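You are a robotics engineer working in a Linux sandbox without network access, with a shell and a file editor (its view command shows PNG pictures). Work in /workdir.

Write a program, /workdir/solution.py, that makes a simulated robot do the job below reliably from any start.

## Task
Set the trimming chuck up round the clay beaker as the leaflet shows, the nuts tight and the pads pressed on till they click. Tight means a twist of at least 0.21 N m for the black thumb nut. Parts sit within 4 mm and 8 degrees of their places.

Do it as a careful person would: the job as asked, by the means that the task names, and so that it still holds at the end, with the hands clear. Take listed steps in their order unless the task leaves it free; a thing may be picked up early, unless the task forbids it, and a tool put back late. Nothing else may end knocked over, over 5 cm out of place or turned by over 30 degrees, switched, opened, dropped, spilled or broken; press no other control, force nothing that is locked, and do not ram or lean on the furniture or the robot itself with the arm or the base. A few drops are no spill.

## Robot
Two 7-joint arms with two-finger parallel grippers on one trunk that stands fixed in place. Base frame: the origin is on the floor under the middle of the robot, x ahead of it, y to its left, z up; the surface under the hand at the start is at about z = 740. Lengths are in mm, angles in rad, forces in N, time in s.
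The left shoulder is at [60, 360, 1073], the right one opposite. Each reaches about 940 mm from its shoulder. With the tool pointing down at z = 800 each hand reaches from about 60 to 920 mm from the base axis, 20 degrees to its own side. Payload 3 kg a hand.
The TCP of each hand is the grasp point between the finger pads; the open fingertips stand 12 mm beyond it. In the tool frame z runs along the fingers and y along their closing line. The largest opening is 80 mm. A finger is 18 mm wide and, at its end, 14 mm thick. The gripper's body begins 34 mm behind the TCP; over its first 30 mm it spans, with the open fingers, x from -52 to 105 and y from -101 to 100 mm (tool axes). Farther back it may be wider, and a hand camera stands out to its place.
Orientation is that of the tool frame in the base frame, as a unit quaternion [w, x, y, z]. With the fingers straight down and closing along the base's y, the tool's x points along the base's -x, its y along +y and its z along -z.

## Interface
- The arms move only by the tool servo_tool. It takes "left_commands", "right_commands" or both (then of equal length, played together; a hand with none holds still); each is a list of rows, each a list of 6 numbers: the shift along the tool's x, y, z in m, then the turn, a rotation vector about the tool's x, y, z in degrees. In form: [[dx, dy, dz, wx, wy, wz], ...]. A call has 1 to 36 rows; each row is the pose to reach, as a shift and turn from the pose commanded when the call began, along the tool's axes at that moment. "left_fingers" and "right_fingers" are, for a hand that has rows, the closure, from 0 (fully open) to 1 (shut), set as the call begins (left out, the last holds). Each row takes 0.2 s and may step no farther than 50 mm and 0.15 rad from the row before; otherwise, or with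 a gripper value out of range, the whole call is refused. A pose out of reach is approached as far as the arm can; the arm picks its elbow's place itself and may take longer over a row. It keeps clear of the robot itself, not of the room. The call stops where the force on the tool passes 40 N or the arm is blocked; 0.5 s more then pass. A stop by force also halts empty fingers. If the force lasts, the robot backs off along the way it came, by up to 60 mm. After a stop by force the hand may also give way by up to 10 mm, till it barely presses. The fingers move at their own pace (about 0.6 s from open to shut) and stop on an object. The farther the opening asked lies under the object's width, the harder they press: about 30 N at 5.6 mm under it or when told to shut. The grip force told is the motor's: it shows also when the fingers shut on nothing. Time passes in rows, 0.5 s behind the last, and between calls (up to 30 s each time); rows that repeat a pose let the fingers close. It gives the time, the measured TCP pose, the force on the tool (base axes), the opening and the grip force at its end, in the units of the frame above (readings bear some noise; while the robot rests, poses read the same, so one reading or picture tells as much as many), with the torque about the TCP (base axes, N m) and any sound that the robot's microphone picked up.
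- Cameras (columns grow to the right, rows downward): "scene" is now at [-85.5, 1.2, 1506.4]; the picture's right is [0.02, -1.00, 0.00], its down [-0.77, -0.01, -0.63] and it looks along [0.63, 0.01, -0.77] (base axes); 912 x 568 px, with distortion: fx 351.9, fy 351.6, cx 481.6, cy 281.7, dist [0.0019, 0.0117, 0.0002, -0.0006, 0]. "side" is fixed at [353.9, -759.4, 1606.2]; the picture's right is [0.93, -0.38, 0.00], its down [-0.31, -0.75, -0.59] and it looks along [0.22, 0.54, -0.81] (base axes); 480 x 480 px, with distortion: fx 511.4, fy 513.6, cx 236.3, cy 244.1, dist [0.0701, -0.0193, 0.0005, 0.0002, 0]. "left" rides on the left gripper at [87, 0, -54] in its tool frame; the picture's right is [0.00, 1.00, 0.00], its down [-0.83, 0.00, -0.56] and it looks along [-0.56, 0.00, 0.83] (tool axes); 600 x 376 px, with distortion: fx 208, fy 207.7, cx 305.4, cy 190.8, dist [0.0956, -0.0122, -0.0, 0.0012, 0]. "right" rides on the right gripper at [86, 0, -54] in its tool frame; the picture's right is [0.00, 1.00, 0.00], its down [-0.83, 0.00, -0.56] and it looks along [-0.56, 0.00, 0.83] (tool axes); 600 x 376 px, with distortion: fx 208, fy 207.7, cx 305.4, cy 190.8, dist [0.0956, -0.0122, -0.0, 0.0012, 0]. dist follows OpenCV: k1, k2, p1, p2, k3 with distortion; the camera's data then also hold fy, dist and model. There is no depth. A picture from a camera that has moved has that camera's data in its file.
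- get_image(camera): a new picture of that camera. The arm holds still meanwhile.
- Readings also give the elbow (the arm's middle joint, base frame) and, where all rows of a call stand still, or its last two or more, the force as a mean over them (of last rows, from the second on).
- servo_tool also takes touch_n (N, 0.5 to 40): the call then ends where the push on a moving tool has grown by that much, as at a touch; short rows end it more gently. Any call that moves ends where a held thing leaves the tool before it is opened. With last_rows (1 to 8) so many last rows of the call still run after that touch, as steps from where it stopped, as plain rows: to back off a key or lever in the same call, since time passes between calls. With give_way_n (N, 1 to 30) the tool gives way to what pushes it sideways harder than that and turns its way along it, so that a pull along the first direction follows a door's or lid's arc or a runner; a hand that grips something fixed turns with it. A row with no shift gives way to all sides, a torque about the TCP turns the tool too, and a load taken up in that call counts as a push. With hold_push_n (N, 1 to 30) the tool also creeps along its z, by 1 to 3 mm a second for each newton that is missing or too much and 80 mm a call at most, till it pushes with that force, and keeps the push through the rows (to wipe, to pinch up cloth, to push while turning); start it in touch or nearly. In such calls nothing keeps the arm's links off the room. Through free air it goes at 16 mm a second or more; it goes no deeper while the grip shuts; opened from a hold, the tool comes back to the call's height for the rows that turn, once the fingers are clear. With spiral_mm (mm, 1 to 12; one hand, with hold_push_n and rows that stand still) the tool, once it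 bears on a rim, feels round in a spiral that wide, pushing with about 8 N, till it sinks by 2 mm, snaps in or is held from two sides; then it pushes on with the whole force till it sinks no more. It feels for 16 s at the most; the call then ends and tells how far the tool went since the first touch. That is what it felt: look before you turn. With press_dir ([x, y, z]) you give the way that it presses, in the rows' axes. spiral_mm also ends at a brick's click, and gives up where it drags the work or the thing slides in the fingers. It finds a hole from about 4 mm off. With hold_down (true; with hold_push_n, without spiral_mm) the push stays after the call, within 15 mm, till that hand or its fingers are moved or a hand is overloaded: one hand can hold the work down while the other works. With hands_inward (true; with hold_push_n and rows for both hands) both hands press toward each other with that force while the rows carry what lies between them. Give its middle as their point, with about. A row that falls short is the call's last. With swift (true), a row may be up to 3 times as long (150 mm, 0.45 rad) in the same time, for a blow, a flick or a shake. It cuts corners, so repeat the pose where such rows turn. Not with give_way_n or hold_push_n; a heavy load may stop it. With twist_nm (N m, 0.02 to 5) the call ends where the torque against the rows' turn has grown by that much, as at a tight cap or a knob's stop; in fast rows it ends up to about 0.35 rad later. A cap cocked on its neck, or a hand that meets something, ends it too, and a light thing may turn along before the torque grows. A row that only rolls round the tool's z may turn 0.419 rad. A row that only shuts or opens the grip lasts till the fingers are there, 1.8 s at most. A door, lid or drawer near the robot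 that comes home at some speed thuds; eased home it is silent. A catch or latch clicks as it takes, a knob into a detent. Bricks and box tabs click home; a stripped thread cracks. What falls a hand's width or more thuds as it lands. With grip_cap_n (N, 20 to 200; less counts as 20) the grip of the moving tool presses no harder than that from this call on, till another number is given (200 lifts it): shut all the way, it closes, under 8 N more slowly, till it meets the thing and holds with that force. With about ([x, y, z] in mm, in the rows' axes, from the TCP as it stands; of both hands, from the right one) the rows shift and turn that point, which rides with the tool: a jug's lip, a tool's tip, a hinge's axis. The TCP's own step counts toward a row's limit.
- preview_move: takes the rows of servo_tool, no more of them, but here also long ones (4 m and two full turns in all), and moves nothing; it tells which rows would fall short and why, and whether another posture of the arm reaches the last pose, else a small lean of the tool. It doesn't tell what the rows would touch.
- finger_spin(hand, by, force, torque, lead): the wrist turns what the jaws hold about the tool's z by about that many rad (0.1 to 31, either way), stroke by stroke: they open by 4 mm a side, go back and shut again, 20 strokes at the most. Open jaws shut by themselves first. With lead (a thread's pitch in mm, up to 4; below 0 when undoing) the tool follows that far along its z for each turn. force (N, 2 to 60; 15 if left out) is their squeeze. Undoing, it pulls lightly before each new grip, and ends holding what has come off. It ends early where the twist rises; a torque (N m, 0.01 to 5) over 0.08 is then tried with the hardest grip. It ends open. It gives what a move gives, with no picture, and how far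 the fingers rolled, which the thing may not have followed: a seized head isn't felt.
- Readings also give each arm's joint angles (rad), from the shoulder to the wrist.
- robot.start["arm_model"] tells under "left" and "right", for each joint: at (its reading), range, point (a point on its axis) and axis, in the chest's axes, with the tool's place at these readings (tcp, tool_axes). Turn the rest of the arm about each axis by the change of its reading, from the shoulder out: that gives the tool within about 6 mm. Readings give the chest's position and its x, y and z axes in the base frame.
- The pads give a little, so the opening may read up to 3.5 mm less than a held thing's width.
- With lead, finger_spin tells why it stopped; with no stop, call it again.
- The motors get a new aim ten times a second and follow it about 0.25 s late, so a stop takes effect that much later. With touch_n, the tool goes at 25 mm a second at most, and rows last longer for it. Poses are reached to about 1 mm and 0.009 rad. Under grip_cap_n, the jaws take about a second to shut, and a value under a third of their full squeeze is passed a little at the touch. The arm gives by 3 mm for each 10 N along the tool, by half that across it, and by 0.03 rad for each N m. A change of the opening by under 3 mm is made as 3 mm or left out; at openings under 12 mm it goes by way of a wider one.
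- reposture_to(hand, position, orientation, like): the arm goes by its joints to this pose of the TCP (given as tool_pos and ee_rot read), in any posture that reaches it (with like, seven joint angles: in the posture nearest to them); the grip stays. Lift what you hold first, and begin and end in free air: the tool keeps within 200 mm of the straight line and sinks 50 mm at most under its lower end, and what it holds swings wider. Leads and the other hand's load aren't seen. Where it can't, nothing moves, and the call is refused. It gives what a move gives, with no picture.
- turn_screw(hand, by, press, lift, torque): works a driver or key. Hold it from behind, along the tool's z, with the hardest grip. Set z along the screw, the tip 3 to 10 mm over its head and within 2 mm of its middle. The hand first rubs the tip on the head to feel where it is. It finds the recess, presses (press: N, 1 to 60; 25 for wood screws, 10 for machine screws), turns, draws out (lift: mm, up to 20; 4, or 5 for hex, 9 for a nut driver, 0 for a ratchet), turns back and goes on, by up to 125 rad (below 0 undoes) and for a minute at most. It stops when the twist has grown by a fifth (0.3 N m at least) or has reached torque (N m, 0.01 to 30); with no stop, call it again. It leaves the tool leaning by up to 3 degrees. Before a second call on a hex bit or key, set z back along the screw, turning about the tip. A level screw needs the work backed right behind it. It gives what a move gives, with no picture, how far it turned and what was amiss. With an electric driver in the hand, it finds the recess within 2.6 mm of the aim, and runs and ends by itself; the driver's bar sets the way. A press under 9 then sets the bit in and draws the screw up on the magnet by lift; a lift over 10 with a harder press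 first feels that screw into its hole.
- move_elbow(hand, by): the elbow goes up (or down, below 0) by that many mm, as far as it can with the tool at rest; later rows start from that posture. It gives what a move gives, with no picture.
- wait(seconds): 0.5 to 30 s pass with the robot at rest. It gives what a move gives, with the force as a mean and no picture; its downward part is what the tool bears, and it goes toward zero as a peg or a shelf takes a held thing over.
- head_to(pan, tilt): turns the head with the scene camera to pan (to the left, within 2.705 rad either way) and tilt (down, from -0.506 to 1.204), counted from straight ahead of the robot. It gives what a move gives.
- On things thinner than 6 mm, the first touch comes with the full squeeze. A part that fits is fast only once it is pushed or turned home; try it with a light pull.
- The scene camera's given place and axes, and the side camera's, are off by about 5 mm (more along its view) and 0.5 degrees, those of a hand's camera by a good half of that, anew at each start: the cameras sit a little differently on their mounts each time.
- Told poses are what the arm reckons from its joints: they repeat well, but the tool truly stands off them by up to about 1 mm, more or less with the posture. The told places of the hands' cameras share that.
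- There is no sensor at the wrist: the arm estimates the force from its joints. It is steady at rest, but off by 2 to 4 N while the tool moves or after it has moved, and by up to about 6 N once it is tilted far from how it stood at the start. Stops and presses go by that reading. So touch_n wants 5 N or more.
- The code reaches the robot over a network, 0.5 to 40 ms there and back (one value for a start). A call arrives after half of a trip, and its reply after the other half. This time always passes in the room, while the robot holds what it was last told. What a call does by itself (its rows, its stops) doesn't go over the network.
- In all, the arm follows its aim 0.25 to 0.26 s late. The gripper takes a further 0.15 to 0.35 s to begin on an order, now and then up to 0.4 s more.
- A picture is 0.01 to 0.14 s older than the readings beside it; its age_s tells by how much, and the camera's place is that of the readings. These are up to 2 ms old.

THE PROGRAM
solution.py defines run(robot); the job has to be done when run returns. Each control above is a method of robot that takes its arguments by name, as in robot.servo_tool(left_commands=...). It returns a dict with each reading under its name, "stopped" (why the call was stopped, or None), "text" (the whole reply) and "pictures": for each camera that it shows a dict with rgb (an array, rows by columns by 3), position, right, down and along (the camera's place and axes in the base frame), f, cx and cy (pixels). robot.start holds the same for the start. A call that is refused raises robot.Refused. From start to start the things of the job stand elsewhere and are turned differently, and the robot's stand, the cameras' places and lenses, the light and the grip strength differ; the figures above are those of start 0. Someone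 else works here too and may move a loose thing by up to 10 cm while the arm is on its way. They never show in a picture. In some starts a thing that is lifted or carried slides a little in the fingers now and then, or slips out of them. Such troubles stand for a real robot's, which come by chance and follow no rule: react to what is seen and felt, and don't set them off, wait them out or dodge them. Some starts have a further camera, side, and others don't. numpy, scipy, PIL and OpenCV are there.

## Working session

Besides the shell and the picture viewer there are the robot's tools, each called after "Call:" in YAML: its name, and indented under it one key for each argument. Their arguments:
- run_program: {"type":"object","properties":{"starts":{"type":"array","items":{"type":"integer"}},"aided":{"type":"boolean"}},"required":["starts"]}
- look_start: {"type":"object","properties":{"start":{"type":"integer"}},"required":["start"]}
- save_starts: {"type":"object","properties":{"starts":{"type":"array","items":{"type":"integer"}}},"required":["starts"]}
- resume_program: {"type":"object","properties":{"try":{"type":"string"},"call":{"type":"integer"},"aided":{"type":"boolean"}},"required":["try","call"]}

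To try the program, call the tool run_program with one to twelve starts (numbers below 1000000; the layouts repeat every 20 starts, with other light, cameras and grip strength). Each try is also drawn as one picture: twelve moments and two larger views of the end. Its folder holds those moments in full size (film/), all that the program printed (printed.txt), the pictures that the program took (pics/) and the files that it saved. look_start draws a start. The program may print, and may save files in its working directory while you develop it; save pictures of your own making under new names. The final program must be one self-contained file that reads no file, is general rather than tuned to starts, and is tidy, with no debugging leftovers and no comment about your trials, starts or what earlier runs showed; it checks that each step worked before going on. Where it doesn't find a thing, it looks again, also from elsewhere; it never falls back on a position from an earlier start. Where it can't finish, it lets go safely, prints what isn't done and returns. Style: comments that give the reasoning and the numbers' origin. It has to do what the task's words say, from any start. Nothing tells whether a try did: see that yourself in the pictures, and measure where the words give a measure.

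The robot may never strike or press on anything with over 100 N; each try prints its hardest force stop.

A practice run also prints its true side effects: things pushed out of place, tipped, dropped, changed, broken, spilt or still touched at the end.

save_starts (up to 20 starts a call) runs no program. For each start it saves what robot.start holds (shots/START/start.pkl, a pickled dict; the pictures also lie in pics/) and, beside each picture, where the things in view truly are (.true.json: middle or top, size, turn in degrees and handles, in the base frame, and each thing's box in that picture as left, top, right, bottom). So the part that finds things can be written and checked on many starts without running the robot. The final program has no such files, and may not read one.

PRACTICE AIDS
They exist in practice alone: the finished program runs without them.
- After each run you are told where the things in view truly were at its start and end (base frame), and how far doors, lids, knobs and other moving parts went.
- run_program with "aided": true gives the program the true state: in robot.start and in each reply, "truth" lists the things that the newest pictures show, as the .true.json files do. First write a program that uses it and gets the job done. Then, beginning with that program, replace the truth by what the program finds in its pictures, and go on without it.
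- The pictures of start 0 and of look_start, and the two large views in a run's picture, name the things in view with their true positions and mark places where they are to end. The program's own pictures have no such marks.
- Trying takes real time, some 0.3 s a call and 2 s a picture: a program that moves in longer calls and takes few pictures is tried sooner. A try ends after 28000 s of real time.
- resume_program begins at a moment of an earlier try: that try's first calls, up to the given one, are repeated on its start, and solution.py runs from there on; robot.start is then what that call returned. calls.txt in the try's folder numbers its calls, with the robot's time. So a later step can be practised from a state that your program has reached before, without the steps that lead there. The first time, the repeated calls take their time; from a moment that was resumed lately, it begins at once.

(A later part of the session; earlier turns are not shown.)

```bash
cd /workdir
python rep.py 015 | cut -c1-230
```

```text
== runs/015_start0
  269 left cone lean 0 b 0 hold [-0.5 -0.  -0.8 -0.  -0.2 -0. ] a0.60 truth [-0.1 -1.9  0.6] tilt 0.4/0
  397 right washer lean 5 b 5 hold [-0.1 -0.   0.   0.   0.3  0. ] a0.40 truth [ 0.3  0.7 -0.5] tilt 0.6/0
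  1004 left beaker lean 60 b 30 hold [-0.  0. -0.  0. -0.  0.] a0.75 truth [ 0.7 -1.6  1.4] tilt 0.3/1
  nuts -------------S@803.9 -------------S@804.4 ----S--------SS@804.4 snap 20 14 14 | insp cone0.04 post0.50 | conf | elbow 4
== runs/015_start1
  267 left jaw lean 10 b 10 spiral ['the left tool went since the first touch: [1.4, 0.1, -2.5]', 'stopped in row 35 (left hand): it sank and bears again, 
  294 left jaw lean 15 b 5 spiral ['the left tool went since the first touch: [-1.9, 0.6, -0.6]']
  321 left jaw lean 5 b 5 spiral ['the left tool went since the first touch: [-1.2, -0.4, -19.4]', 'stopped in row 12 (left hand): it sank and bears agai
  375 right washer lean 5 b 5 spiral ['the right tool went since the first touch: [-1.3, -0.3, -21.8]', 'stopped in row 13 (right hand): it sank and bears ag
  1030 left beaker lean 0 b 0 hold [-0.7  0.2  2.6 -0.4  0.1  0. ] a0.63 truth [-0.4 -0.9 -0.3] tilt 0.1/0
  1036 left beaker lean 0 b 0 spiral ['the left tool went since the first touch: [2.3, 1.5, -0.9]']
  nuts --------------------SS@804.3 -------------S@804.2 ------------S-S@804.8 snap 20 14 14 | insp post0.53 | conf | elbow 7
== runs/015_start12
  278 left jaw lean 13 b 5 spiral ['the left tool went since the first touch: [1.3, -0.5, -0.2]', 'stopped in row 24 (left hand): it sank and bears again,
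  304 left jaw lean 5 b 5 spiral ['the left tool went since the first touch: [-1.0, 0.5, -19.4]', 'stopped in row 17 (left hand): it sank and bears again
  329 left jaw lean 5 b 5 spiral ['the left tool went since the first touch: [-0.7, -1.4, -0.1]', 'stopped in row 35 (left hand): it sank and bears again
  554 right thumb nut lean 5 b 5 . servo r 6 t889 [ 472.3 -165.6  874.3] F [ 2.4 -2.2 -0.9] Tz0.20 w0.0 y15.66  ['heard: thud', 'stopped in row 5 (right hand): the held thing left the tool; the commanded pose is now the measured o
  554 right thumb nut lean 5 b 5 ['heard: thud', 'stopped in row 5 (right hand): the held thing left the tool; the commanded pose is 
  554 right thumb nut lean 5 b 5 !! Mishap('the thumb nut slipped out of the fingers')
  930 left pad lean 0 b 0 hold [-0.4 -0.1  2.5  0.   1.6 -0. ] a0.57 truth [ 0.1 -0.  -0.3] tilt 1.8/1
  997 left pad lean 0 b 0 chuck plate [ 0.3 -0.2  0.1 -0.   0.  -0.1] a0.69 post [ 0.3 -0.1  0.1 -0.1 -0.1 -0.1] a0.34
  1054 right spinner lean 0 b 0 hold [-0.1  0.   0.2 -0.  -0.4  0. ] a0.65 truth [-0.9  1.2 -0.6] tilt 0.5/0
  nuts -------------SSS@804.0 --S-----------S@804.3 -------------S@803.3 snap 14 14 14 | insp post0.51 | conf cone0.49 | elbow 7
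== runs/015_start13
  212 right cork mat lean 16 b 10 spiral ['the right tool went since the first touch: [-0.8, -1.2, -0.3]', 'stopped in row 32 (right hand): it sank and bears aga
  233 left cone lean 0 b 0 hold [ 0.4  0.  -0.7  0.1 -0.4 -0. ] a0.46 truth [-0.8  0.6  1. ] tilt 0.8/0
  290 left jaw lean 5 b 5 spiral ['the left tool went since the first touch: [0.4, 0.2, -0.2]']
  316 left jaw lean 10 b 10 spiral ['the left tool went since the first touch: [0.5, -0.3, -14.7]', 'stopped in row 16 (left hand): it sank and bears again
  366 right washer lean 0 b 0 spiral ['the right tool went since the first touch: [1.2, 1.1, 0.1]', 'stopped in row 23 (right hand): it sank and bears again,
  391 right washer lean 0 b 0 spiral ['the right tool went since the first touch: [0.7, 1.2, -0.2]', 'stopped in row 28 (right hand): it sank and bears again
  868 right post lean 0 b 0 spiral ['the right tool went since the first touch: [-1.8, -2.2, -0.9]', 'stopped in row 35 (right hand): it sank and bears aga
  1024 left beaker lean 59 b 30 spiral ['the left tool went since the first touch: [-0.6, 0.0, -2.6]']
  nuts -------------S@804.0 -------------S@804.2 -S-----S--S--S@803.3 snap 20 20 20 | insp post0.54 | conf | elbow 4
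== runs/015_start17
  313 left jaw lean 5 b 5 spiral ['the left tool went since the first touch: [-0.9, -0.1, 0.0]', 'stopped in row 31 (left hand): it sank and bears again,
  669 > lay_down left thumb nut at [ 520.2 -340.5  753.7] cost 3.5 lean 33 b 60 open 41 to [ 569.4 -104.4  752. ]
  1012 left beaker lean 0 b 0 spiral ['the left tool went since the first touch: [1.6, -0.9, -0.7]']
  nuts --------------------S@803.5 -------------S@804.4 -------------S@804.0 snap 20 20 14 | insp  nut0.59 post0.49 | conf | elbow 2
== runs/015_start19
  286 left jaw lean 14 b 5 spiral ['the left tool went since the first touch: [0.0, -0.8, -19.5]', 'stopped in row 17 (left hand): it sank and bears again
  387 right washer lean 0 b 0 spiral ['the right tool went since the first touch: [1.2, 0.4, -0.1]']
  nuts -------------SS@803.6 -------------S@804.5 --------S-S---S@803.8 snap 20 20 20 | insp post0.52 | conf cone0.49 | elbow 7
== runs/015_start6
  203 left cork mat lean 0 b 0 . servo l 6 t294 [668.8  67.8 872.7] F [-0.5  0.9  0.3] Tz0.07 w0.0 y-110.68  ['heard: thud', 'stopped in row 4 (left hand): the held thing left the tool; the commanded pose is now the measured one']
  203 left cork mat lean 0 b 0 ['heard: thud', 'stopped in row 4 (left hand): the held thing left the tool; the commanded pose is n
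  203 left cork mat lean 0 b 0 !! Mishap('the cork mat slipped out of the fingers')
  629 right thumb nut lean 0 b 0 . servo r 1 t958 [ 666.7 -106.8  820.9] F [-0.2 -1.  -1.4] Tz0.04 w30.0 y-212.41 {'grip_cap_n': 200, 'right_fingers': 1.0} ['stopped in row 1 (right hand): the force on the tool passed its limit at
  781 right thumb nut lean 50 b 40 spiral ['the right tool went since the first touch: [-0.6, -0.3, -12.2]', 'stopped in row 11 (right hand): it sank and bears ag
  792 right thumb nut lean 50 b 40 !! Mishap('the arm did not get there')
  798 right thumb nut lean 50 b 40 !! Mishap('the arm did not get there')
  804 right thumb nut lean 50 b 40 !! Mishap('the arm did not get there')
  810 right thumb nut lean 50 b 40 !! Mishap('the arm did not get there')
  816 right thumb nut lean 50 b 40 !! Mishap('the arm did not get there')
  822 right thumb nut lean 50 b 40 !! Mishap('the arm did not get there')
  828 right thumb nut lean 50 b 40 !! Mishap('the arm did not get there')
  834 right thumb nut lean 50 b 40 !! Mishap('the arm did not get there')
  840 right thumb nut lean 50 b 40 !! Mishap('the arm did not get there')
  846 right thumb nut lean 50 b 40 !! Mishap('the arm did not get there')
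  nuts ------------------------S@804.4 -------S------S@804.1 @811.6 @811.6 @811.6 @811.6 @811.6 @811.6 @811.6 @811.6 @811.6 @811.6 snap | insp  nut0.55 sher0.58 post0.52 | conf | elbow 3
== runs/015_start7
  227 left cone lean 10 b 10 . servo l 4 t330 [658.3 150.7 873.8] F [-0.8  0.6 -0.4] Tz-0.33 w33.8 y-20.95  ['stopped in row 4 (left hand): the held thing left the tool; the commanded pose is now the measured one']
  227 left cone lean 10 b 10 !! Mishap('stopped in row 4 (left hand): the held thing left the tool; the commanded pose is now the measured one')
  227 left cone lean 10 b 10 !! Mishap('stopped in row 4 (left hand): the held thing left the tool; the commanded pose is now the measured one')
  227 left cone lean 10 b 10 !! Mishap('stopped in row 4 (left hand): the held thing left the tool; the commanded pose is now the measured one')
  227 > lay_down left cone at [658.6 150.6 876.4] cost 0.6 lean 10 b 10 open 33.8 to [570.1 124.4 752. ]
  228 left cone lean 10 b 10 !! Mishap('the cone slipped out of the fingers')
  299 right jaw lean 15 b 15 spiral ['the right tool went since the first touch: [-1.0, -0.4, -0.1]']
  326 left jaw lean 10 b 10 spiral ['the left tool went since the first touch: [-0.3, 1.7, 0.0]', 'stopped in row 35 (left hand): it sank and bears again, 
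  345 left jaw lean 10 b 10 hold [ 0.9 -0.   1.1  0.1  4.2 -0. ] a0.84 truth [ 0.2 -1.1  0.4] tilt 3.7/3
  351 left jaw lean 10 b 10 spiral ['the left tool went since the first touch: [-0.6, -0.7, -0.1]']
  1272 > lay_down left beaker at [809.3 362.8 768.1] cost 1.7 lean 50 b 40 open 69.5 to [570.1 124.4 752. ]
  1278 left beaker lean 50 b 40 hold [-1.7 -0.3  1.9  0.2 -3.2 -0.2] a0.61 truth [-0.6 -1.2  0.3] tilt 3.2/3
  1281 left beaker lean 50 b 40 hold [ 0.2  0.  -0.2  0.1 -0.4 -0.1] a0.59 truth [-0.7 -1.1  1. ] tilt 0.3/0
  nuts --SSS--S----SS---S@803.9 S---S---------SS@803.8 S---------S--SSSS@803.3 snap 14 14 14 | insp post0.54 | conf | elbow 3
```

```bash
cd /workdir && ls && wc -l src/*.py && cat build.py && cat src/40_arm.py
```

```text
ba.py
build.py
col.py
collect.py
crops.py
data
dbg.py
dev.py
exp1.py
exp2.py
exp3.py
fit0.py
lib0.py
meas.py
mont.py
pics
rep.py
runs
shim.py
shots
shp.py
solution.py
src
start0
t_cache.py
t_find.py
t_plan.py
t_plate.py
tmp
vw.py
  254 src/10_geometry.py
  118 src/20_parts.py
  240 src/30_vision.py
  156 src/40_arm.py
  261 src/50_finding.py
  252 src/60_planning.py
  131 src/70_looking.py
  343 src/80_job.py
 1755 total
import glob,sys
src=''.join(open(f).read() for f in sorted(glob.glob('/workdir/src/*.py')))
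for f in sys.argv[1:]: src+='\n\n'+open(f).read()
open('/workdir/solution.py','w').write(src); compile(src,'solution.py','exec'); print(len(src.splitlines()),'lines')


# ----------------------------------------------------------------------------
# The arms
# ----------------------------------------------------------------------------

DOWN = np.diag([-1.0, 1.0, -1.0])
FULL_OPENING = 80.0


class Mishap(Exception):
    """A step did not work out; the job takes stock and tries again."""


def attitude(yaw, pitch=0.0):
    """Fingers down. At yaw 0 the camera is on the robot's side; pitch raises it, about the closing line."""
    return turn(Z, yaw) @ DOWN @ turn(Y, pitch)


class Arm:
    ROW_SHIFT, ROW_TURN = 40.0, 8.0  # a little under what servo_tool takes in a row

    def __init__(self, robot, side):
        self.robot, self.side, self.sign = robot, side, 1 if side == 'left' else -1
        model = {key: np.array(value, float) for key, value in robot.start['arm_model'][side].items()}
        self.model, self.model_tool = model, pose(model['tcp'], Rotation.from_matrix(model['tool_axes'].T).as_matrix())
        self.chest = pose(robot.start['chest position'], np.transpose(robot.start['chest axes']))
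        self.shoulder = to_world(self.chest, model['point'][0])
        self.note(robot.start)
        self.told_mount = self.mount = inverse(self.tool) @ told_camera(robot.start['pictures'][side])
        self.white, self.heard = np.ones(3), []
        self.load = None  # the part in the fingers, with its pose in the tool frame

    def note(self, reply):
        w, x, y, z = reply[self.side + '_ee_rot']
        self.tool = pose(reply[self.side + '_tool_pos'], Rotation.from_quat([x, y, z, w]).as_matrix())
        self.elbow, self.opening = np.array(reply[self.side + '_elbow']), reply[self.side + '_opening']
        self.force = np.array(reply[self.side + '_force'])

    def look(self):
        picture = self.robot.get_image(camera=self.side)['pictures'][self.side]
        # The camera's told place is steadier than the tool's, so the tool's is taken from it.
        self.tool = told_camera(picture) @ inverse(self.told_mount)
        return View(picture, self.tool, self.mount, self.opening, self.white)

    def held(self):
        return Body(self.load.shape, self.tool @ self.load.frame, self.load.kind)

    def skin(self, opening):
        """Points all over the hand and what it holds, in the tool frame."""
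        load = [to_world(self.load.frame, self.load.shape.edges(coarse=True)[::2, :3])] if self.load else []
        return np.vstack([HAND_SKIN, finger_skin(round(opening)), *load])

    def chain(self, joints):
        """The tool's pose, and a point and the axis of each joint, at these joint angles."""
        turns = Rotation.from_rotvec(self.model['axis'] * (joints - self.model['at'])[:, None]).as_matrix()
        frame, points, axes = self.chest, [], []
        for point, axis, rotation in zip(self.model['point'], self.model['axis'], turns):
            points.append(to_world(frame, point))
            axes.append(frame[:3, :3] @ axis)
            frame = frame @ pose(point - rotation @ point, rotation)
        return frame @ self.model_tool, np.array(points), np.array(axes)

    def easy_yaw(self, place):
        """The tool's yaw over this place with the wrist in the middle of its range."""
        return heading(place - self.shoulder) - 45 * self.sign

    def bearing(self, frame):
        """A tool pose's yaw, counted round the middle of the wrist's range, and its lean as a turn vector."""
        lean, middle = swing(-Z, frame[:3, 2]), self.easy_yaw(frame[:3, 3])
        return middle + (heading(-lean.T @ frame[:3, 0]) - middle + 180) % 360 - 180, turn_vector(lean)

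    def posture(self, frame):
        """Joint angles for this tool pose with the elbow straight up, or None if it is out of easy reach."""
        azimuth = heading(frame[:3, 3] - self.shoulder)
        first, last = -self.sign * np.radians([azimuth, azimuth - self.bearing(frame)[0]])  # the arms are mirror images
        joints = np.array([first, 0.5, 0, 1.8, 0, 0.9, last])
        cost = np.diag([100, 100, 4000, 100, 300, 100, 100])  # the joints that swing the elbow aside come last
        for _ in range(40):
            tool, points, axes = self.chain(joints)
            error = np.r_[frame[:3, 3] - tool[:3, 3], 200 * np.radians(turn_vector(frame[:3, :3] @ tool[:3, :3].T))]
            if np.linalg.norm(error) < 0.5:
                # The elbow is straight at 0.47 rad, and the arm feels forces poorly near there.
                clear = np.minimum(joints - self.model['range'][:, 0], self.model['range'][:, 1] - joints)
                return joints if clear.min() > 0.15 and joints[3] > 0.85 else None
            slopes = np.hstack([np.cross(axes, tool[:3, 3] - points), 200 * axes])
            step = np.linalg.solve(slopes @ slopes.T + cost, slopes @ error)
            joints += step / max(1, np.abs(step).max() / 0.5)
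        return None

    def path(self, start, goal, row_shift=ROW_SHIFT):
        """Tool poses from start to goal that turn the way the wrist allows and keep away from the shoulder."""
        (yaw, lean), (end_yaw, end_lean) = self.bearing(start), self.bearing(goal)
        way = goal[:3, 3] - start[:3, 3]
        count = int(max(np.linalg.norm(way) / row_shift,
                        (abs(end_yaw - yaw) + np.linalg.norm(end_lean - lean)) / self.ROW_TURN)) + 1
        nearest = min(400, *(np.linalg.norm((frame[:3, 3] - self.shoulder)[:2]) for frame in (start, goal)))
        poses = []
        for t in np.arange(1, count + 1) / count:
            out = start[:3, 3] + t * way - self.shoulder
            out[:2] *= max(1, nearest / np.linalg.norm(out[:2]))
            poses.append(pose(self.shoulder + out, turn(lean + t * (end_lean - lean)) @ attitude(yaw + t * (end_yaw - yaw))))
        return poses

    def play(self, poses, opening=None, **options):
        """One call of servo_tool through these poses. Gives why it was stopped, or None."""
        rows = [inverse(self.tool) @ frame for frame in poses]
        options[self.side + '_commands'] = [[*map(float, row[:3, 3] / 1000), *map(float, turn_vector(row[:3, :3]))]
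                                            for row in rows]
        if opening is not None:
            options[self.side + '_fingers'] = float(np.clip(1 - opening / FULL_OPENING, 0, 1))
        reply = self.robot.servo_tool(**options)
        self.note(reply)
        self.heard += [line for line in reply['text'].splitlines() if line.startswith('heard')]
        if self.load and self.opening < self.load.kind.width / 2:
            name, self.load = self.load.kind.name, None
            raise Mishap(f'the {name} slipped out of the fingers')
        return reply['stopped']

    def move(self, goal, opening=None, row_shift=ROW_SHIFT, **options):
        for _ in range(6):
            poses = self.path(self.tool, goal, row_shift)
            # A call's whole turn stays well under half a turn, where turn vectors flip.
            count = 36 if np.linalg.norm(turn_vector(goal[:3, :3] @ self.tool[:3, :3].T)) < 20 else 18
            if stopped := self.play(poses[:count], opening, **options):
                raise Mishap(stopped)
            miss = strain_of(self.tool, goal, np.zeros(3))
            if np.linalg.norm(miss[:3]) < 5 and np.linalg.norm(miss[3:]) < 3:
                return
        raise Mishap('the arm did not get there')

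    def trim(self, goal):
        """Long moves end up to a millimetre off. A short one from there is good to 0.3 mm."""
        self.play(self.path(self.tool, goal) + [goal])

    def grip(self, opening, **options):
        self.play([self.tool], opening, **options)

    def press(self, direction, force, seconds, **options):
        """Feels its way on, at 16 mm a second through free air, till it pushes with that force."""
        self.play([self.tool] * min(36, int(5 * seconds)), hold_push_n=force,
                  press_dir=[*map(float, direction @ self.tool[:3, :3])], **options)

    def lift(self, height):
        """Straight up, gently. Rows count from the commanded pose, which after a push lies under the tool."""
        end = self.tool[2, 3] + height
        for _ in range(3):
            if end - self.tool[2, 3] > 4:
                if stopped := self.play(self.path(self.tool, shifted(self.tool, (end - self.tool[2, 3]) * Z), 6)):
                    raise Mishap(stopped)

    def raise_elbow(self):
        """The elbow wanders in long moves, while the plans count on it being up."""
        joints = self.posture(self.tool)
        if joints is not None and self.chain(joints)[1][3, 2] - self.elbow[2] > 15:
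            self.note(self.robot.move_elbow(hand=self.side, by=200))
```

```bash
cd /workdir && cat src/70_looking.py
```

```text
# ----------------------------------------------------------------------------
# Getting about and keeping track of things
# ----------------------------------------------------------------------------

class Unfinished(Exception):
    """The job can't be carried on."""


class Lookout:
    SEARCH_ORDER = JAW, PAD, SPINNER, MAT, CONE, BEAKER, NUT, POST, WASHER  # the plainest colours first
    OVER_ALL = BOARD_TOP + BEAKER.shape.high[2] + 12  # above whatever may stand on the bench unseen

    def __init__(self, robot):
        self.robot, self.arms, self.bench = robot, [Arm(robot, side) for side in ('left', 'right')], None

    def park(self, arm):
        """Beside the work and over the leaflet's height, out of the way of the other arm and the head's camera."""
        place = np.array([380, 580 * arm.sign, 1050])
        if np.linalg.norm(arm.tool[:3, 3] - place) > 20:
            self.fly(arm, pose(place, DOWN))

    def travel(self, arm, goal, opening=None):
        for other in self.arms:
            if other is not arm:
                self.park(other)
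        self.fly(arm, goal, opening)

    def fly(self, arm, goal, opening=None):
        """Straight up, across and straight down; across as low as leaves 18 mm of room all the way."""
        skin, obstacles = arm.skin(max(arm.opening, opening or 0)), self.bench.obstacles() if self.bench else []
        floor = self.OVER_ALL if np.linalg.norm((goal - arm.tool)[:2, 3]) > 70 else 0

        def clear(tool):
            points = to_world(tool, skin)
            return points[:, 2].min() > floor and clearance(points, obstacles, 19) > 18

        for height in np.arange(min(arm.tool[2, 3], goal[2, 3], 1000), 1050, 10):
            start, end = (shifted(tool, max(height - tool[2, 3], 0) * Z) for tool in (arm.tool, goal))
            if clear(start) and clear(end) and all(map(clear, arm.path(start, end, 20))):
                break
        if start[2, 3] > arm.tool[2, 3] + 1:
            arm.move(start, row_shift=25)
        arm.move(end, opening)
        arm.raise_elbow()
        if end[2, 3] > goal[2, 3] + 1:
            arm.move(goal, row_shift=20)  # slow enough that a knock from above stays far under 100 N

    def look_from(self, arm, tool, opening=FULL_OPENING):
        self.travel(arm, tool, opening)
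        arm.play([arm.tool] * 2)  # a picture is a little older than its pose, so the arm comes to rest first
        return arm.look()

    def get_bearings(self):
        """Finds the plate and what stands round the board, and learns how each hand's camera sits."""
        for arm in self.arms:
            self.park(arm)
        for pan, tilt in ((0, 0.885), (0.25, 0.8), (-0.25, 0.97)):
            self.robot.head_to(pan=pan, tilt=tilt)
            scene = View(self.robot.get_image(camera='scene')['pictures']['scene'])
            score, rough = find_plate([scene], (400, -250), (850, 250))
            if score > 0.5:
                break
        else:
            raise Unfinished('the chuck plate is not to be seen')
        scene.white, self.bench = white_of(scene, rough), Bench(rough)
        self.bench.note_bystanders(scene)
        for arm in self.arms:
            plate = self.calibrate(arm)
        scene.frame, self.bench = shifted(scene.frame, plate.middle - rough.middle), Bench(plate)
        self.bench.note_bystanders(scene)
        self.bench.loose += [Body(POST.shape, self.bench.board @ pose(at), POST) for at in RACK_HOLES]
        self.bench.loose += [Body(WASHER.shape, self.bench.board @ pose(at + 12 * Z), WASHER) for at in PEGS]
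        self.take_stock(unchecked=list(self.bench.loose))

    def calibrate(self, arm):
        middle = self.bench.plate.frame[:2, 3]
        for height, more in ((890, 0), (910, 25), (890, -25)):
            views = [self.look_from(arm, pose((*middle + (x, y * arm.sign), height), attitude(yaw * arm.sign + more)), opening)
                     for x, y, yaw, opening in ((0, 20, 0, 80), (-10, -10, -70, 40), (-10, 0, 40, 8))]
            _, plate = find_plate(views, middle - 40, middle + 40)
            if plate:
                mount, plate = calibrate(views, arm.told_mount, plate)
                if agreement(plate, views) > 0.35:
                    arm.mount, arm.white = mount, white_of(views[0], plate)
                    return plate
        raise Unfinished(f'the {arm.side} camera does not show the chuck plate clearly')

    def survey(self, shift):
        """Views of the whole bench, nearly straight down from 290 mm."""
        views = []
        for arm in sorted(self.arms, key=lambda arm: arm.tool[2, 3]):
            for x, y in ((-140, 120), (-10, 300), (-140, 380)):
                eye = to_world(self.bench.board, np.add((x, y * arm.sign, 1030 - BOARD_TOP), shift))
                tool = pose(eye, attitude(0, 20)) @ pose(-arm.mount[:3, 3])
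                if arm.posture(tool) is not None:
                    views.append(self.look_from(arm, tool))
        return views

    def take_stock(self, unchecked=()):
        """Searches for the parts whose places aren't known, from other viewpoints each time, and looks at each closely."""
        bench, unchecked, ruled_out = self.bench, list(unchecked), collections.defaultdict(list)
        low, high = bench.board[:2, 3] + (-225, -520), bench.board[:2, 3] + (200, 560)
        for shift, enough in (((0, 0, 0), 0.47), ((70, -70, 0), 0.47), ((30, 80, 20), 0.4), ((110, 10, 0), 0.35)):
            wanted = [kind for kind in self.SEARCH_ORDER for _ in range(bench.missing(kind))]
            if not wanted:
                return
            views = self.survey(shift)
            for kind in wanted:
                score, part = Search(bench, kind, views, bench.things()).part_within(low, high, ruled_out[kind])
                if score > 0.25:
                    bench.loose.append(part)
                    unchecked.append(part)
            while unchecked:
                busy = min(self.arms, key=lambda arm: arm.tool[2, 3])
                part = min(unchecked, key=lambda body: np.linalg.norm(body.middle - busy.tool[:3, 3]))
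                unchecked.remove(part)
                if self.inspect(part, enough) < 0.3:
                    ruled_out[part.kind].append(part.middle)

    def inspect(self, part, enough=0.45):
        """Measures a loose part in two close views, and forgets it if they don't bear it out. Gives its score."""
        views = [self.look_from(arm, tool) for arm, tool in plan_looks(self.bench, self.arms, part)]
        search = Search(self.bench, part.kind, views, self.bench.things(part))
        score, seen = search.part_at(part.middle, also=[part])
        if score > enough:
            part.frame = search.measured(seen).frame
        else:
            self.bench.loose.remove(part)
        return score
```

```bash
cd /workdir && cat src/80_job.py
```

```text
# ----------------------------------------------------------------------------
# The job
# ----------------------------------------------------------------------------

class Place:
    """Where a part goes: its pose on a host, and how far over that its foot first meets something."""

    def __init__(self, kind, host, local, depth):
        self.kind, self.host, self.local, self.depth = kind, host, local, depth

    @property
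    def frame(self):
        """The part comes straight down to the mouth, even where the host leans a little."""
        mouth = to_world(self.host.frame, self.local[:3, 3] + self.depth * Z)
        return pose(mouth - self.depth * Z, turn(Z, heading(self.host.frame[:3, 0])) @ self.local[:3, :3])


THREAD_PITCH, THREAD_LENGTH = 1.25, 7.0  # a nut drops over the stud's tip, and is then screwed down this far
TWIST_PER_DEGREE = 1 / np.degrees(0.03)  # N m for each degree by which the wrist gives way
# How far the play in its seat lets a fitted part shift (mm) and turn (degrees), about the base axes.
PLAY = {JAW: ((1, 1, 0.2), (0.2, 0.2, 1.5)), POST: ((1.5, 1.5, 0.3), (2, 2, 0.1)), PAD: ((2, 2, 1), (2, 2, 0.1)),
        BEAKER: ((1.5, 1.5, 0.5), (1, 1, 0.1)), SPINNER: ((1.5, 1.5, 0.7), (1, 1, 0.1))}
SNUG = (0.7, 0.7, 1), (1.5, 1.5, 0.1)


def centred_hold(tool, part):
    """The part's pose in the tool frame once the pads have squared it to themselves and pushed it to the middle."""
    local = inverse(tool) @ part.frame
    across = local[:3, 1] if part.kind is JAW else unit(Y - local[:3, 2] * local[1, 2])
    local = pose(rotation=swing(across * np.sign(across[1]), Y)) @ local
    return shifted(local, -local[1, 3] * Y)


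class Job(Lookout):

    def set_up_chuck(self):
        """The leaflet's steps 2 to 10. Heights count from the plate: mat 12, jaw 18, washer 4, beaker 82 to its recess."""
        self.get_bearings()
        plate = self.bench.plate
        # The far station leaves the least choice of grips, so it gets the first choice of parts.
        stations = sorted(STATIONS, key=lambda station: -(plate.frame @ station)[0, 0])

        def on_pin(kind, height, depth=None):
            return Place(kind, plate, pose((SEAT + height) * Z), depth or PIN_HEIGHT - SEAT - height)

        def on_studs(kind, height, hole=0.0):
            return [Place(kind, plate, station @ pose((STUD_CIRCLE - hole, 0, SEAT + height)), STUD_HEIGHT - SEAT - height)
                    for station in stations]

        self.fit_part(on_pin(MAT, 0))
        self.fit_part(on_pin(CONE, 12))
        jaws = [self.fit_part(place) for place in on_studs(JAW, 0, JAW_STUD_HOLE)]
        for place in on_studs(WASHER, 18):
            self.fit_part(place)
        for place in on_studs(NUT, 22 + THREAD_LENGTH):
            self.persist(self.tighten, self.fit_part(place), place)
        posts = [self.fit_part(Place(POST, jaw, pose(JAW_POST_HOLE * X), 18)) for jaw in jaws]
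        for post in posts:
            self.persist(self.click_home, self.fit_part(Place(PAD, post, pose(55 * Z), 15)))
        beaker = self.fit_part(on_pin(BEAKER, 12, depth=68))  # the pads' tops are the first that it could meet
        self.fit_part(Place(SPINNER, beaker, pose(82 * Z), 6))

    def persist(self, step, *arguments):
        """Repeats a step till it gives a result. After a mishap the hands are emptied and lost parts are sought."""
        troubled = False
        for _ in range(10):
            try:
                if troubled:
                    self.empty_hands()
                    self.take_stock()
                    troubled = False
                if result := step(*arguments):
                    return result
            except Mishap as mishap:
                print(f'Trying again: {mishap}.')
                troubled = True
        raise Unfinished(f'ten tries failed with the {arguments[0].kind.name}')

    def fit_part(self, place):
        return self.persist(self.move_toward, place)

    def move_toward(self, place):
        """One move with a part: to the place, which gives the fitted part, or one that makes that possible."""
        bench, kind = self.bench, place.kind
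        parts = [body for body in bench.loose if body.kind is kind]
        if not parts:
            self.take_stock()
            parts = [body for body in bench.loose if body.kind is kind]
        if not parts:
            raise Unfinished(f'no {kind.name} is to be found')
        plans = [plan for part in parts if (plan := plan_fitting(bench, self.arms, part, place.frame))]
        if plans:
            plan = min(plans, key=lambda plan: plan.cost)
            spin = inverse(place.frame) @ plan.frame
            self.take(plan)
            self.put(plan.arm, place, spin)
            return self.confirm(plan.arm, place)
        plan = next(plans_to_prepare(bench, self.arms, parts, place.frame), None)
        if plan is None:
            raise Unfinished(f'the {kind.name} can not be gripped where it lies')
        self.take(plan)
        self.lay_down(plan)
        return None

    def take(self, plan):
        """Picks a part up, after a last look at whether it is still there."""
        arm, part, kind = plan.arm, plan.part, plan.part.kind
        back = unit(Z - plan.pick[:3, 1] * plan.pick[2, 1])  # upward between the pads
        top = max(to_world(part.frame, points)[:, 2].max() for points in part.shape.hulls)
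        above = (top + 24 - plan.pick[2, 3]) * back
        view, others = self.look_from(arm, shifted(plan.pick, above), plan.opening), self.bench.things(part)
        seen = fit(part, [view], springs((1.5, 1.5, 0.3), (0.7, 0.7, 2)), others)
        expected = Body(part.shape, part.frame)
        if Search(self.bench, kind, [view], others).score(seen, [view]) < 0.42:
            if self.inspect(part) < 0.45 or np.linalg.norm(part.middle - expected.middle) > 2.5:
                raise Mishap(f'the {kind.name} is not where it was')
            seen = part
            self.travel(arm, shifted(plan.pick, above), plan.opening)
        pick, part.frame = seen.frame @ inverse(expected.frame) @ plan.pick, seen.frame

        arm.trim(shifted(pick, above - 6 * back))
        touched = arm.play(arm.path(arm.tool, pick, 5), touch_n=9)
        arrived = np.linalg.norm((arm.tool - pick)[:3, 3]) < 3
        if arrived:
            if not touched:
                arm.trim(pick)
            arm.grip(0, grip_cap_n=20 if kind is BEAKER else 200)  # the beaker is of unfired clay
        # The opening reads up to 3.5 mm under the width of what is held.
        if not arrived or not -4.5 < arm.opening - kind.width < 2:
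            arm.grip(plan.opening)
            arm.lift(above[2])
            self.inspect(part)
            raise Mishap(f'the fingers did not get round the {kind.name}')
        self.bench.loose.remove(part)
        arm.load = Body(part.shape, centred_hold(arm.tool, part), kind)
        for either in self.arms:
            either.heard.clear()
        arm.lift(26)

    def look_at_chuck(self, arm, *more):
        """A picture in which the plate, and the fitted parts named, are measured anew."""
        bench, view = self.bench, arm.look()
        screens = bench.things(bench.plate) + ([arm.held()] if arm.load else [])
        stiffness = springs((2, 2, 0.5), (0.1, 0.1, 1))
        plate = fit(bench.plate, [view], stiffness, screens)
        if agreement(plate, [view], screens) < 0.3:
            far = fit(bench.plate, [view], springs((10, 10, 0.5), (0.1, 0.1, 5)), screens, reaches=(14, 9, 6, 4, 3, 2, 1.3, 1))
            plate = max(plate, far, key=lambda body: agreement(body, [view], screens))
        bench.move_plate(plate.frame)
        for body in more:
            if body in bench.fitted:
                others = [other for other in screens + [bench.plate] if other is not body]
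                body.frame = fit(body, [view], springs(*PLAY.get(body.kind, SNUG)), others).frame
        return view

    def measure_hold(self, arm, view):
        """The part may have slid down or swung between the pads, but it can't have moved across them."""
        held, across = arm.held(), view.tool[:3, 1]
        if held.kind is PAD:  # the rubber gives in the grip
            held.shape = Shape(Squashed(*PAD.shape.solids, arm.load.frame[1, :3], min(arm.opening / PAD.width, 1)))
        down = unit(across * across[2] - Z)
        stiffness = springs((0.8, 0.5, 1.2), (0.5, 2, 0.5), np.column_stack([np.cross(across, down), across, down]))
        best = fit(held, [view], stiffness)
        starts = [Body(held.shape, moved(held.frame, np.r_[slide * down, swung * across], view.tool[:3, 3]), held.kind)
                  for slide in np.arange(0, 13, 2) for swung in (-18, -12, -6, 0, 6, 12, 18)]
        starts.sort(key=lambda body: -agreement(body, [view], coarse=True, slack=1.5))
        rival = max((fit(body, [view], stiffness, reaches=(2, 1.3, 1)) for body in starts[:6]),
                    key=lambda body: agreement(body, [view]))
        if agreement(rival, [view]) > agreement(best, [view]) + 0.07:
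            best = rival
        arm.load.frame = inverse(view.tool) @ best.frame

    def put(self, arm, place, spin=np.eye(4)):
        """Brings the held part down to the place and lets it go."""
        kind = arm.load.kind

        def goal(height):
            return shifted(place.frame @ spin @ inverse(arm.load.frame), height * Z)

        def left():
            return arm.tool[2, 3] - goal(0)[2, 3]

        self.travel(arm, goal(place.depth + 16))
        # The fingertips may land first; from up to 7 mm the part then drops home by itself.
        home = min(7.5, max(place.depth / 2, 3))
        for _ in range(3):
            for _ in range(3):
                arm.play([arm.tool])
                self.measure_hold(arm, self.look_at_chuck(arm, place.host))
                if np.linalg.norm(strain_of(arm.tool, goal(place.depth + 4), np.zeros(3))) < 2.5:
                    break
                arm.move(goal(place.depth + 4), row_shift=6)
            arm.trim(goal(place.depth + 3))
            arm.press(-Z, 7, (place.depth + 3) / 16 + 1.5)
            if left() > home and place.depth:
                arm.press(-Z, 8, 7, spiral_mm=3)
            if left() < home:
                break
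            arm.lift(max(place.depth + 8 - left(), 5))
        else:
            raise Mishap(f'the {kind.name} does not go home')
        arm.load = None
        arm.grip(kind.width + RELEASE)
        arm.lift(30)

    def confirm(self, arm, place):
        """Looks whether the part that was just let go sits in its place, and gives it if so."""
        kind = place.kind
        arm.play([arm.tool] * 2, min(kind.width + 25, FULL_OPENING))
        view, others = self.look_at_chuck(arm), self.bench.things()
        stiffness = springs(*PLAY.get(kind, SNUG))
        bodies = [fit(Body(kind.shape, shifted(place.frame, height * Z), kind), [view], stiffness, others)
                  for height in np.arange(0, place.depth + 4, 3.5)]
        scores = [agreement(body, [view], others) - 0.08 * (index > 0) for index, body in enumerate(bodies)]
        part = bodies[np.argmax(scores)]
        if max(scores) < 0.22:
            raise Mishap(f'the {kind.name} is not to be seen in its place')
        if part.frame[2, 3] > place.frame[2, 3] + 3:
            self.bench.loose.append(part)
            raise Mishap(f'the {kind.name} is stuck on the way')
        self.bench.fitted.append(part)
        return part

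    def lay_down(self, plan):
        part = Body(plan.part.shape, plan.frame, plan.part.kind)
        self.put(plan.arm, Place(part.kind, Body(None, np.eye(4)), plan.frame, 0))
        self.bench.loose.append(part)
        self.inspect(part)

    def empty_hands(self):
        for arm in self.arms:
            if arm.load:
                part = arm.held()
                plan = next(plans_to_lay_down(self.bench, arm, part, arm.tool, arm.opening, [np.eye(3), turn(Y, 90)],
                                              free_spots(self.bench, part, ())), None)
                if plan is None:
                    raise Unfinished(f'there is no room to put the {part.kind.name} down')
                self.lay_down(plan)

    def tighten(self, nut, place):
        """Screws the nut down stroke by stroke, till the wrist's give shows that it is tight."""
        def foot():
            return shifted(place.frame, -THREAD_LENGTH * Z)[:3, 3]

        strokes = plan_strokes(self.bench, self.arms, nut, foot())
        if strokes is None:
            raise Unfinished('no hand can turn the thumb nut')
        arm, pitch, first, last = strokes
        opened = NUT.width + 10

        def grip_at(yaw, sunk=0.0):
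            return nut_grip(foot() - sunk * Z, yaw, pitch)

        def yaw_now():
            return first + (heading(arm.tool[:3, 1]) - 90 - first + 260) % 360 - 260

        def let_go():
            """Opens, goes back to the stroke's beginning, and gives the twist that the wrist sprang back from."""
            loaded = yaw_now()
            arm.grip(opened)
            sprung = loaded - yaw_now()
            arm.play([grip_at(yaw) for yaw in np.linspace(yaw_now(), first, int(abs(first - yaw_now()) / 8) + 2)[1:]])
            return sprung * TWIST_PER_DEGREE

        def take_hold():
            arm.trim(grip_at(first))
            arm.grip(0, grip_cap_n=200)
            if not -4.5 < arm.opening - NUT.width < 2:
                arm.grip(opened)
                raise Mishap('the fingers missed the thumb nut')

        self.travel(arm, grip_at(first, -30), opened)
        arm.play([arm.tool])
        self.look_at_chuck(arm)
        arm.move(grip_at(first), row_shift=5, touch_n=9)
        turned, whole = 0, 360 * THREAD_LENGTH / THREAD_PITCH
        while turned < 2 * whole:
            take_hold()
            yaws = np.arange(first - 8, last - 1, -8)
            # Half a millimetre of push helps the thread to catch.
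            stopped = arm.play([grip_at(yaw, 0.5 + THREAD_PITCH * (first - yaw) / 360) for yaw in yaws], twist_nm=0.3)
            turned += first - yaw_now()
            let_go()
            if stopped or turned > 1.1 * whole:
                take_hold()
                lags = [0.0]
                while lags[-1] - min(lags) < 0.65 and yaw_now() > max(last, first - 60):
                    before = yaw_now()
                    arm.play([pose(arm.tool[:3, 3], turn(Z, -3) @ arm.tool[:3, :3])] * 2)
                    lags.append(lags[-1] + 3 - (before - yaw_now()))
                turned += first - yaw_now()
                if let_go() > 0.28:
                    break
        else:
            arm.lift(30)
            raise Mishap('the thumb nut does not get tight')
        arm.lift(30)
        arm.play([arm.tool] * 2, 60)
        view, others = self.look_at_chuck(arm), self.bench.things(nut)
        bodies = [fit(Body(NUT.shape, pose(foot() + height * Z), NUT), [view], springs(*SNUG), others) for height in (0, 3, 6)]
        nut.frame = max(bodies, key=lambda body: agreement(body, [view], others)).frame
        if nut.frame[2, 3] > foot()[2] + 2.5:
            raise Mishap('the thumb nut is stiff before it is down')
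        return True

    def click_home(self, pad):
        """Presses the pad down with shut fingertips, harder and harder till it clicks. That may take 25 N."""
        def clicked():
            return any('snap' in sound or 'click' in sound for arm in self.arms for sound in arm.heard)

        if not clicked():
            arm, tool = plan_push(self.bench, self.arms, to_world(pad.frame, PAD.shape.high[2] * Z))
            self.travel(arm, shifted(tool, 20 * Z), 0)
            arm.move(shifted(tool, 4 * Z), row_shift=6)
            arm.trim(shifted(tool, 2 * Z))
            for force in (14, 20, 25, 30, 30):
                if not clicked():
                    arm.press(-Z, force, 3)
            arm.lift(25)
        if not clicked():
            raise Mishap('the pad has not clicked')
        return True

    def finish(self):
        self.empty_hands()
        for arm in self.arms:
            self.park(arm)


def run(robot):
    job = Job(robot)
    try:
        job.set_up_chuck()
        print('The chuck is set up.')
    except (Unfinished, Mishap, robot.Refused) as reason:
        fitted = collections.Counter(body.kind.name for body in job.bench.fitted) if job.bench else {}
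        print(f'Not finished: {reason}. Fitted so far: {dict(fitted)}.')
    try:
        job.finish()
    except (Unfinished, Mishap, robot.Refused) as reason:
        print(f'The hands could not be cleared: {reason}.')
```

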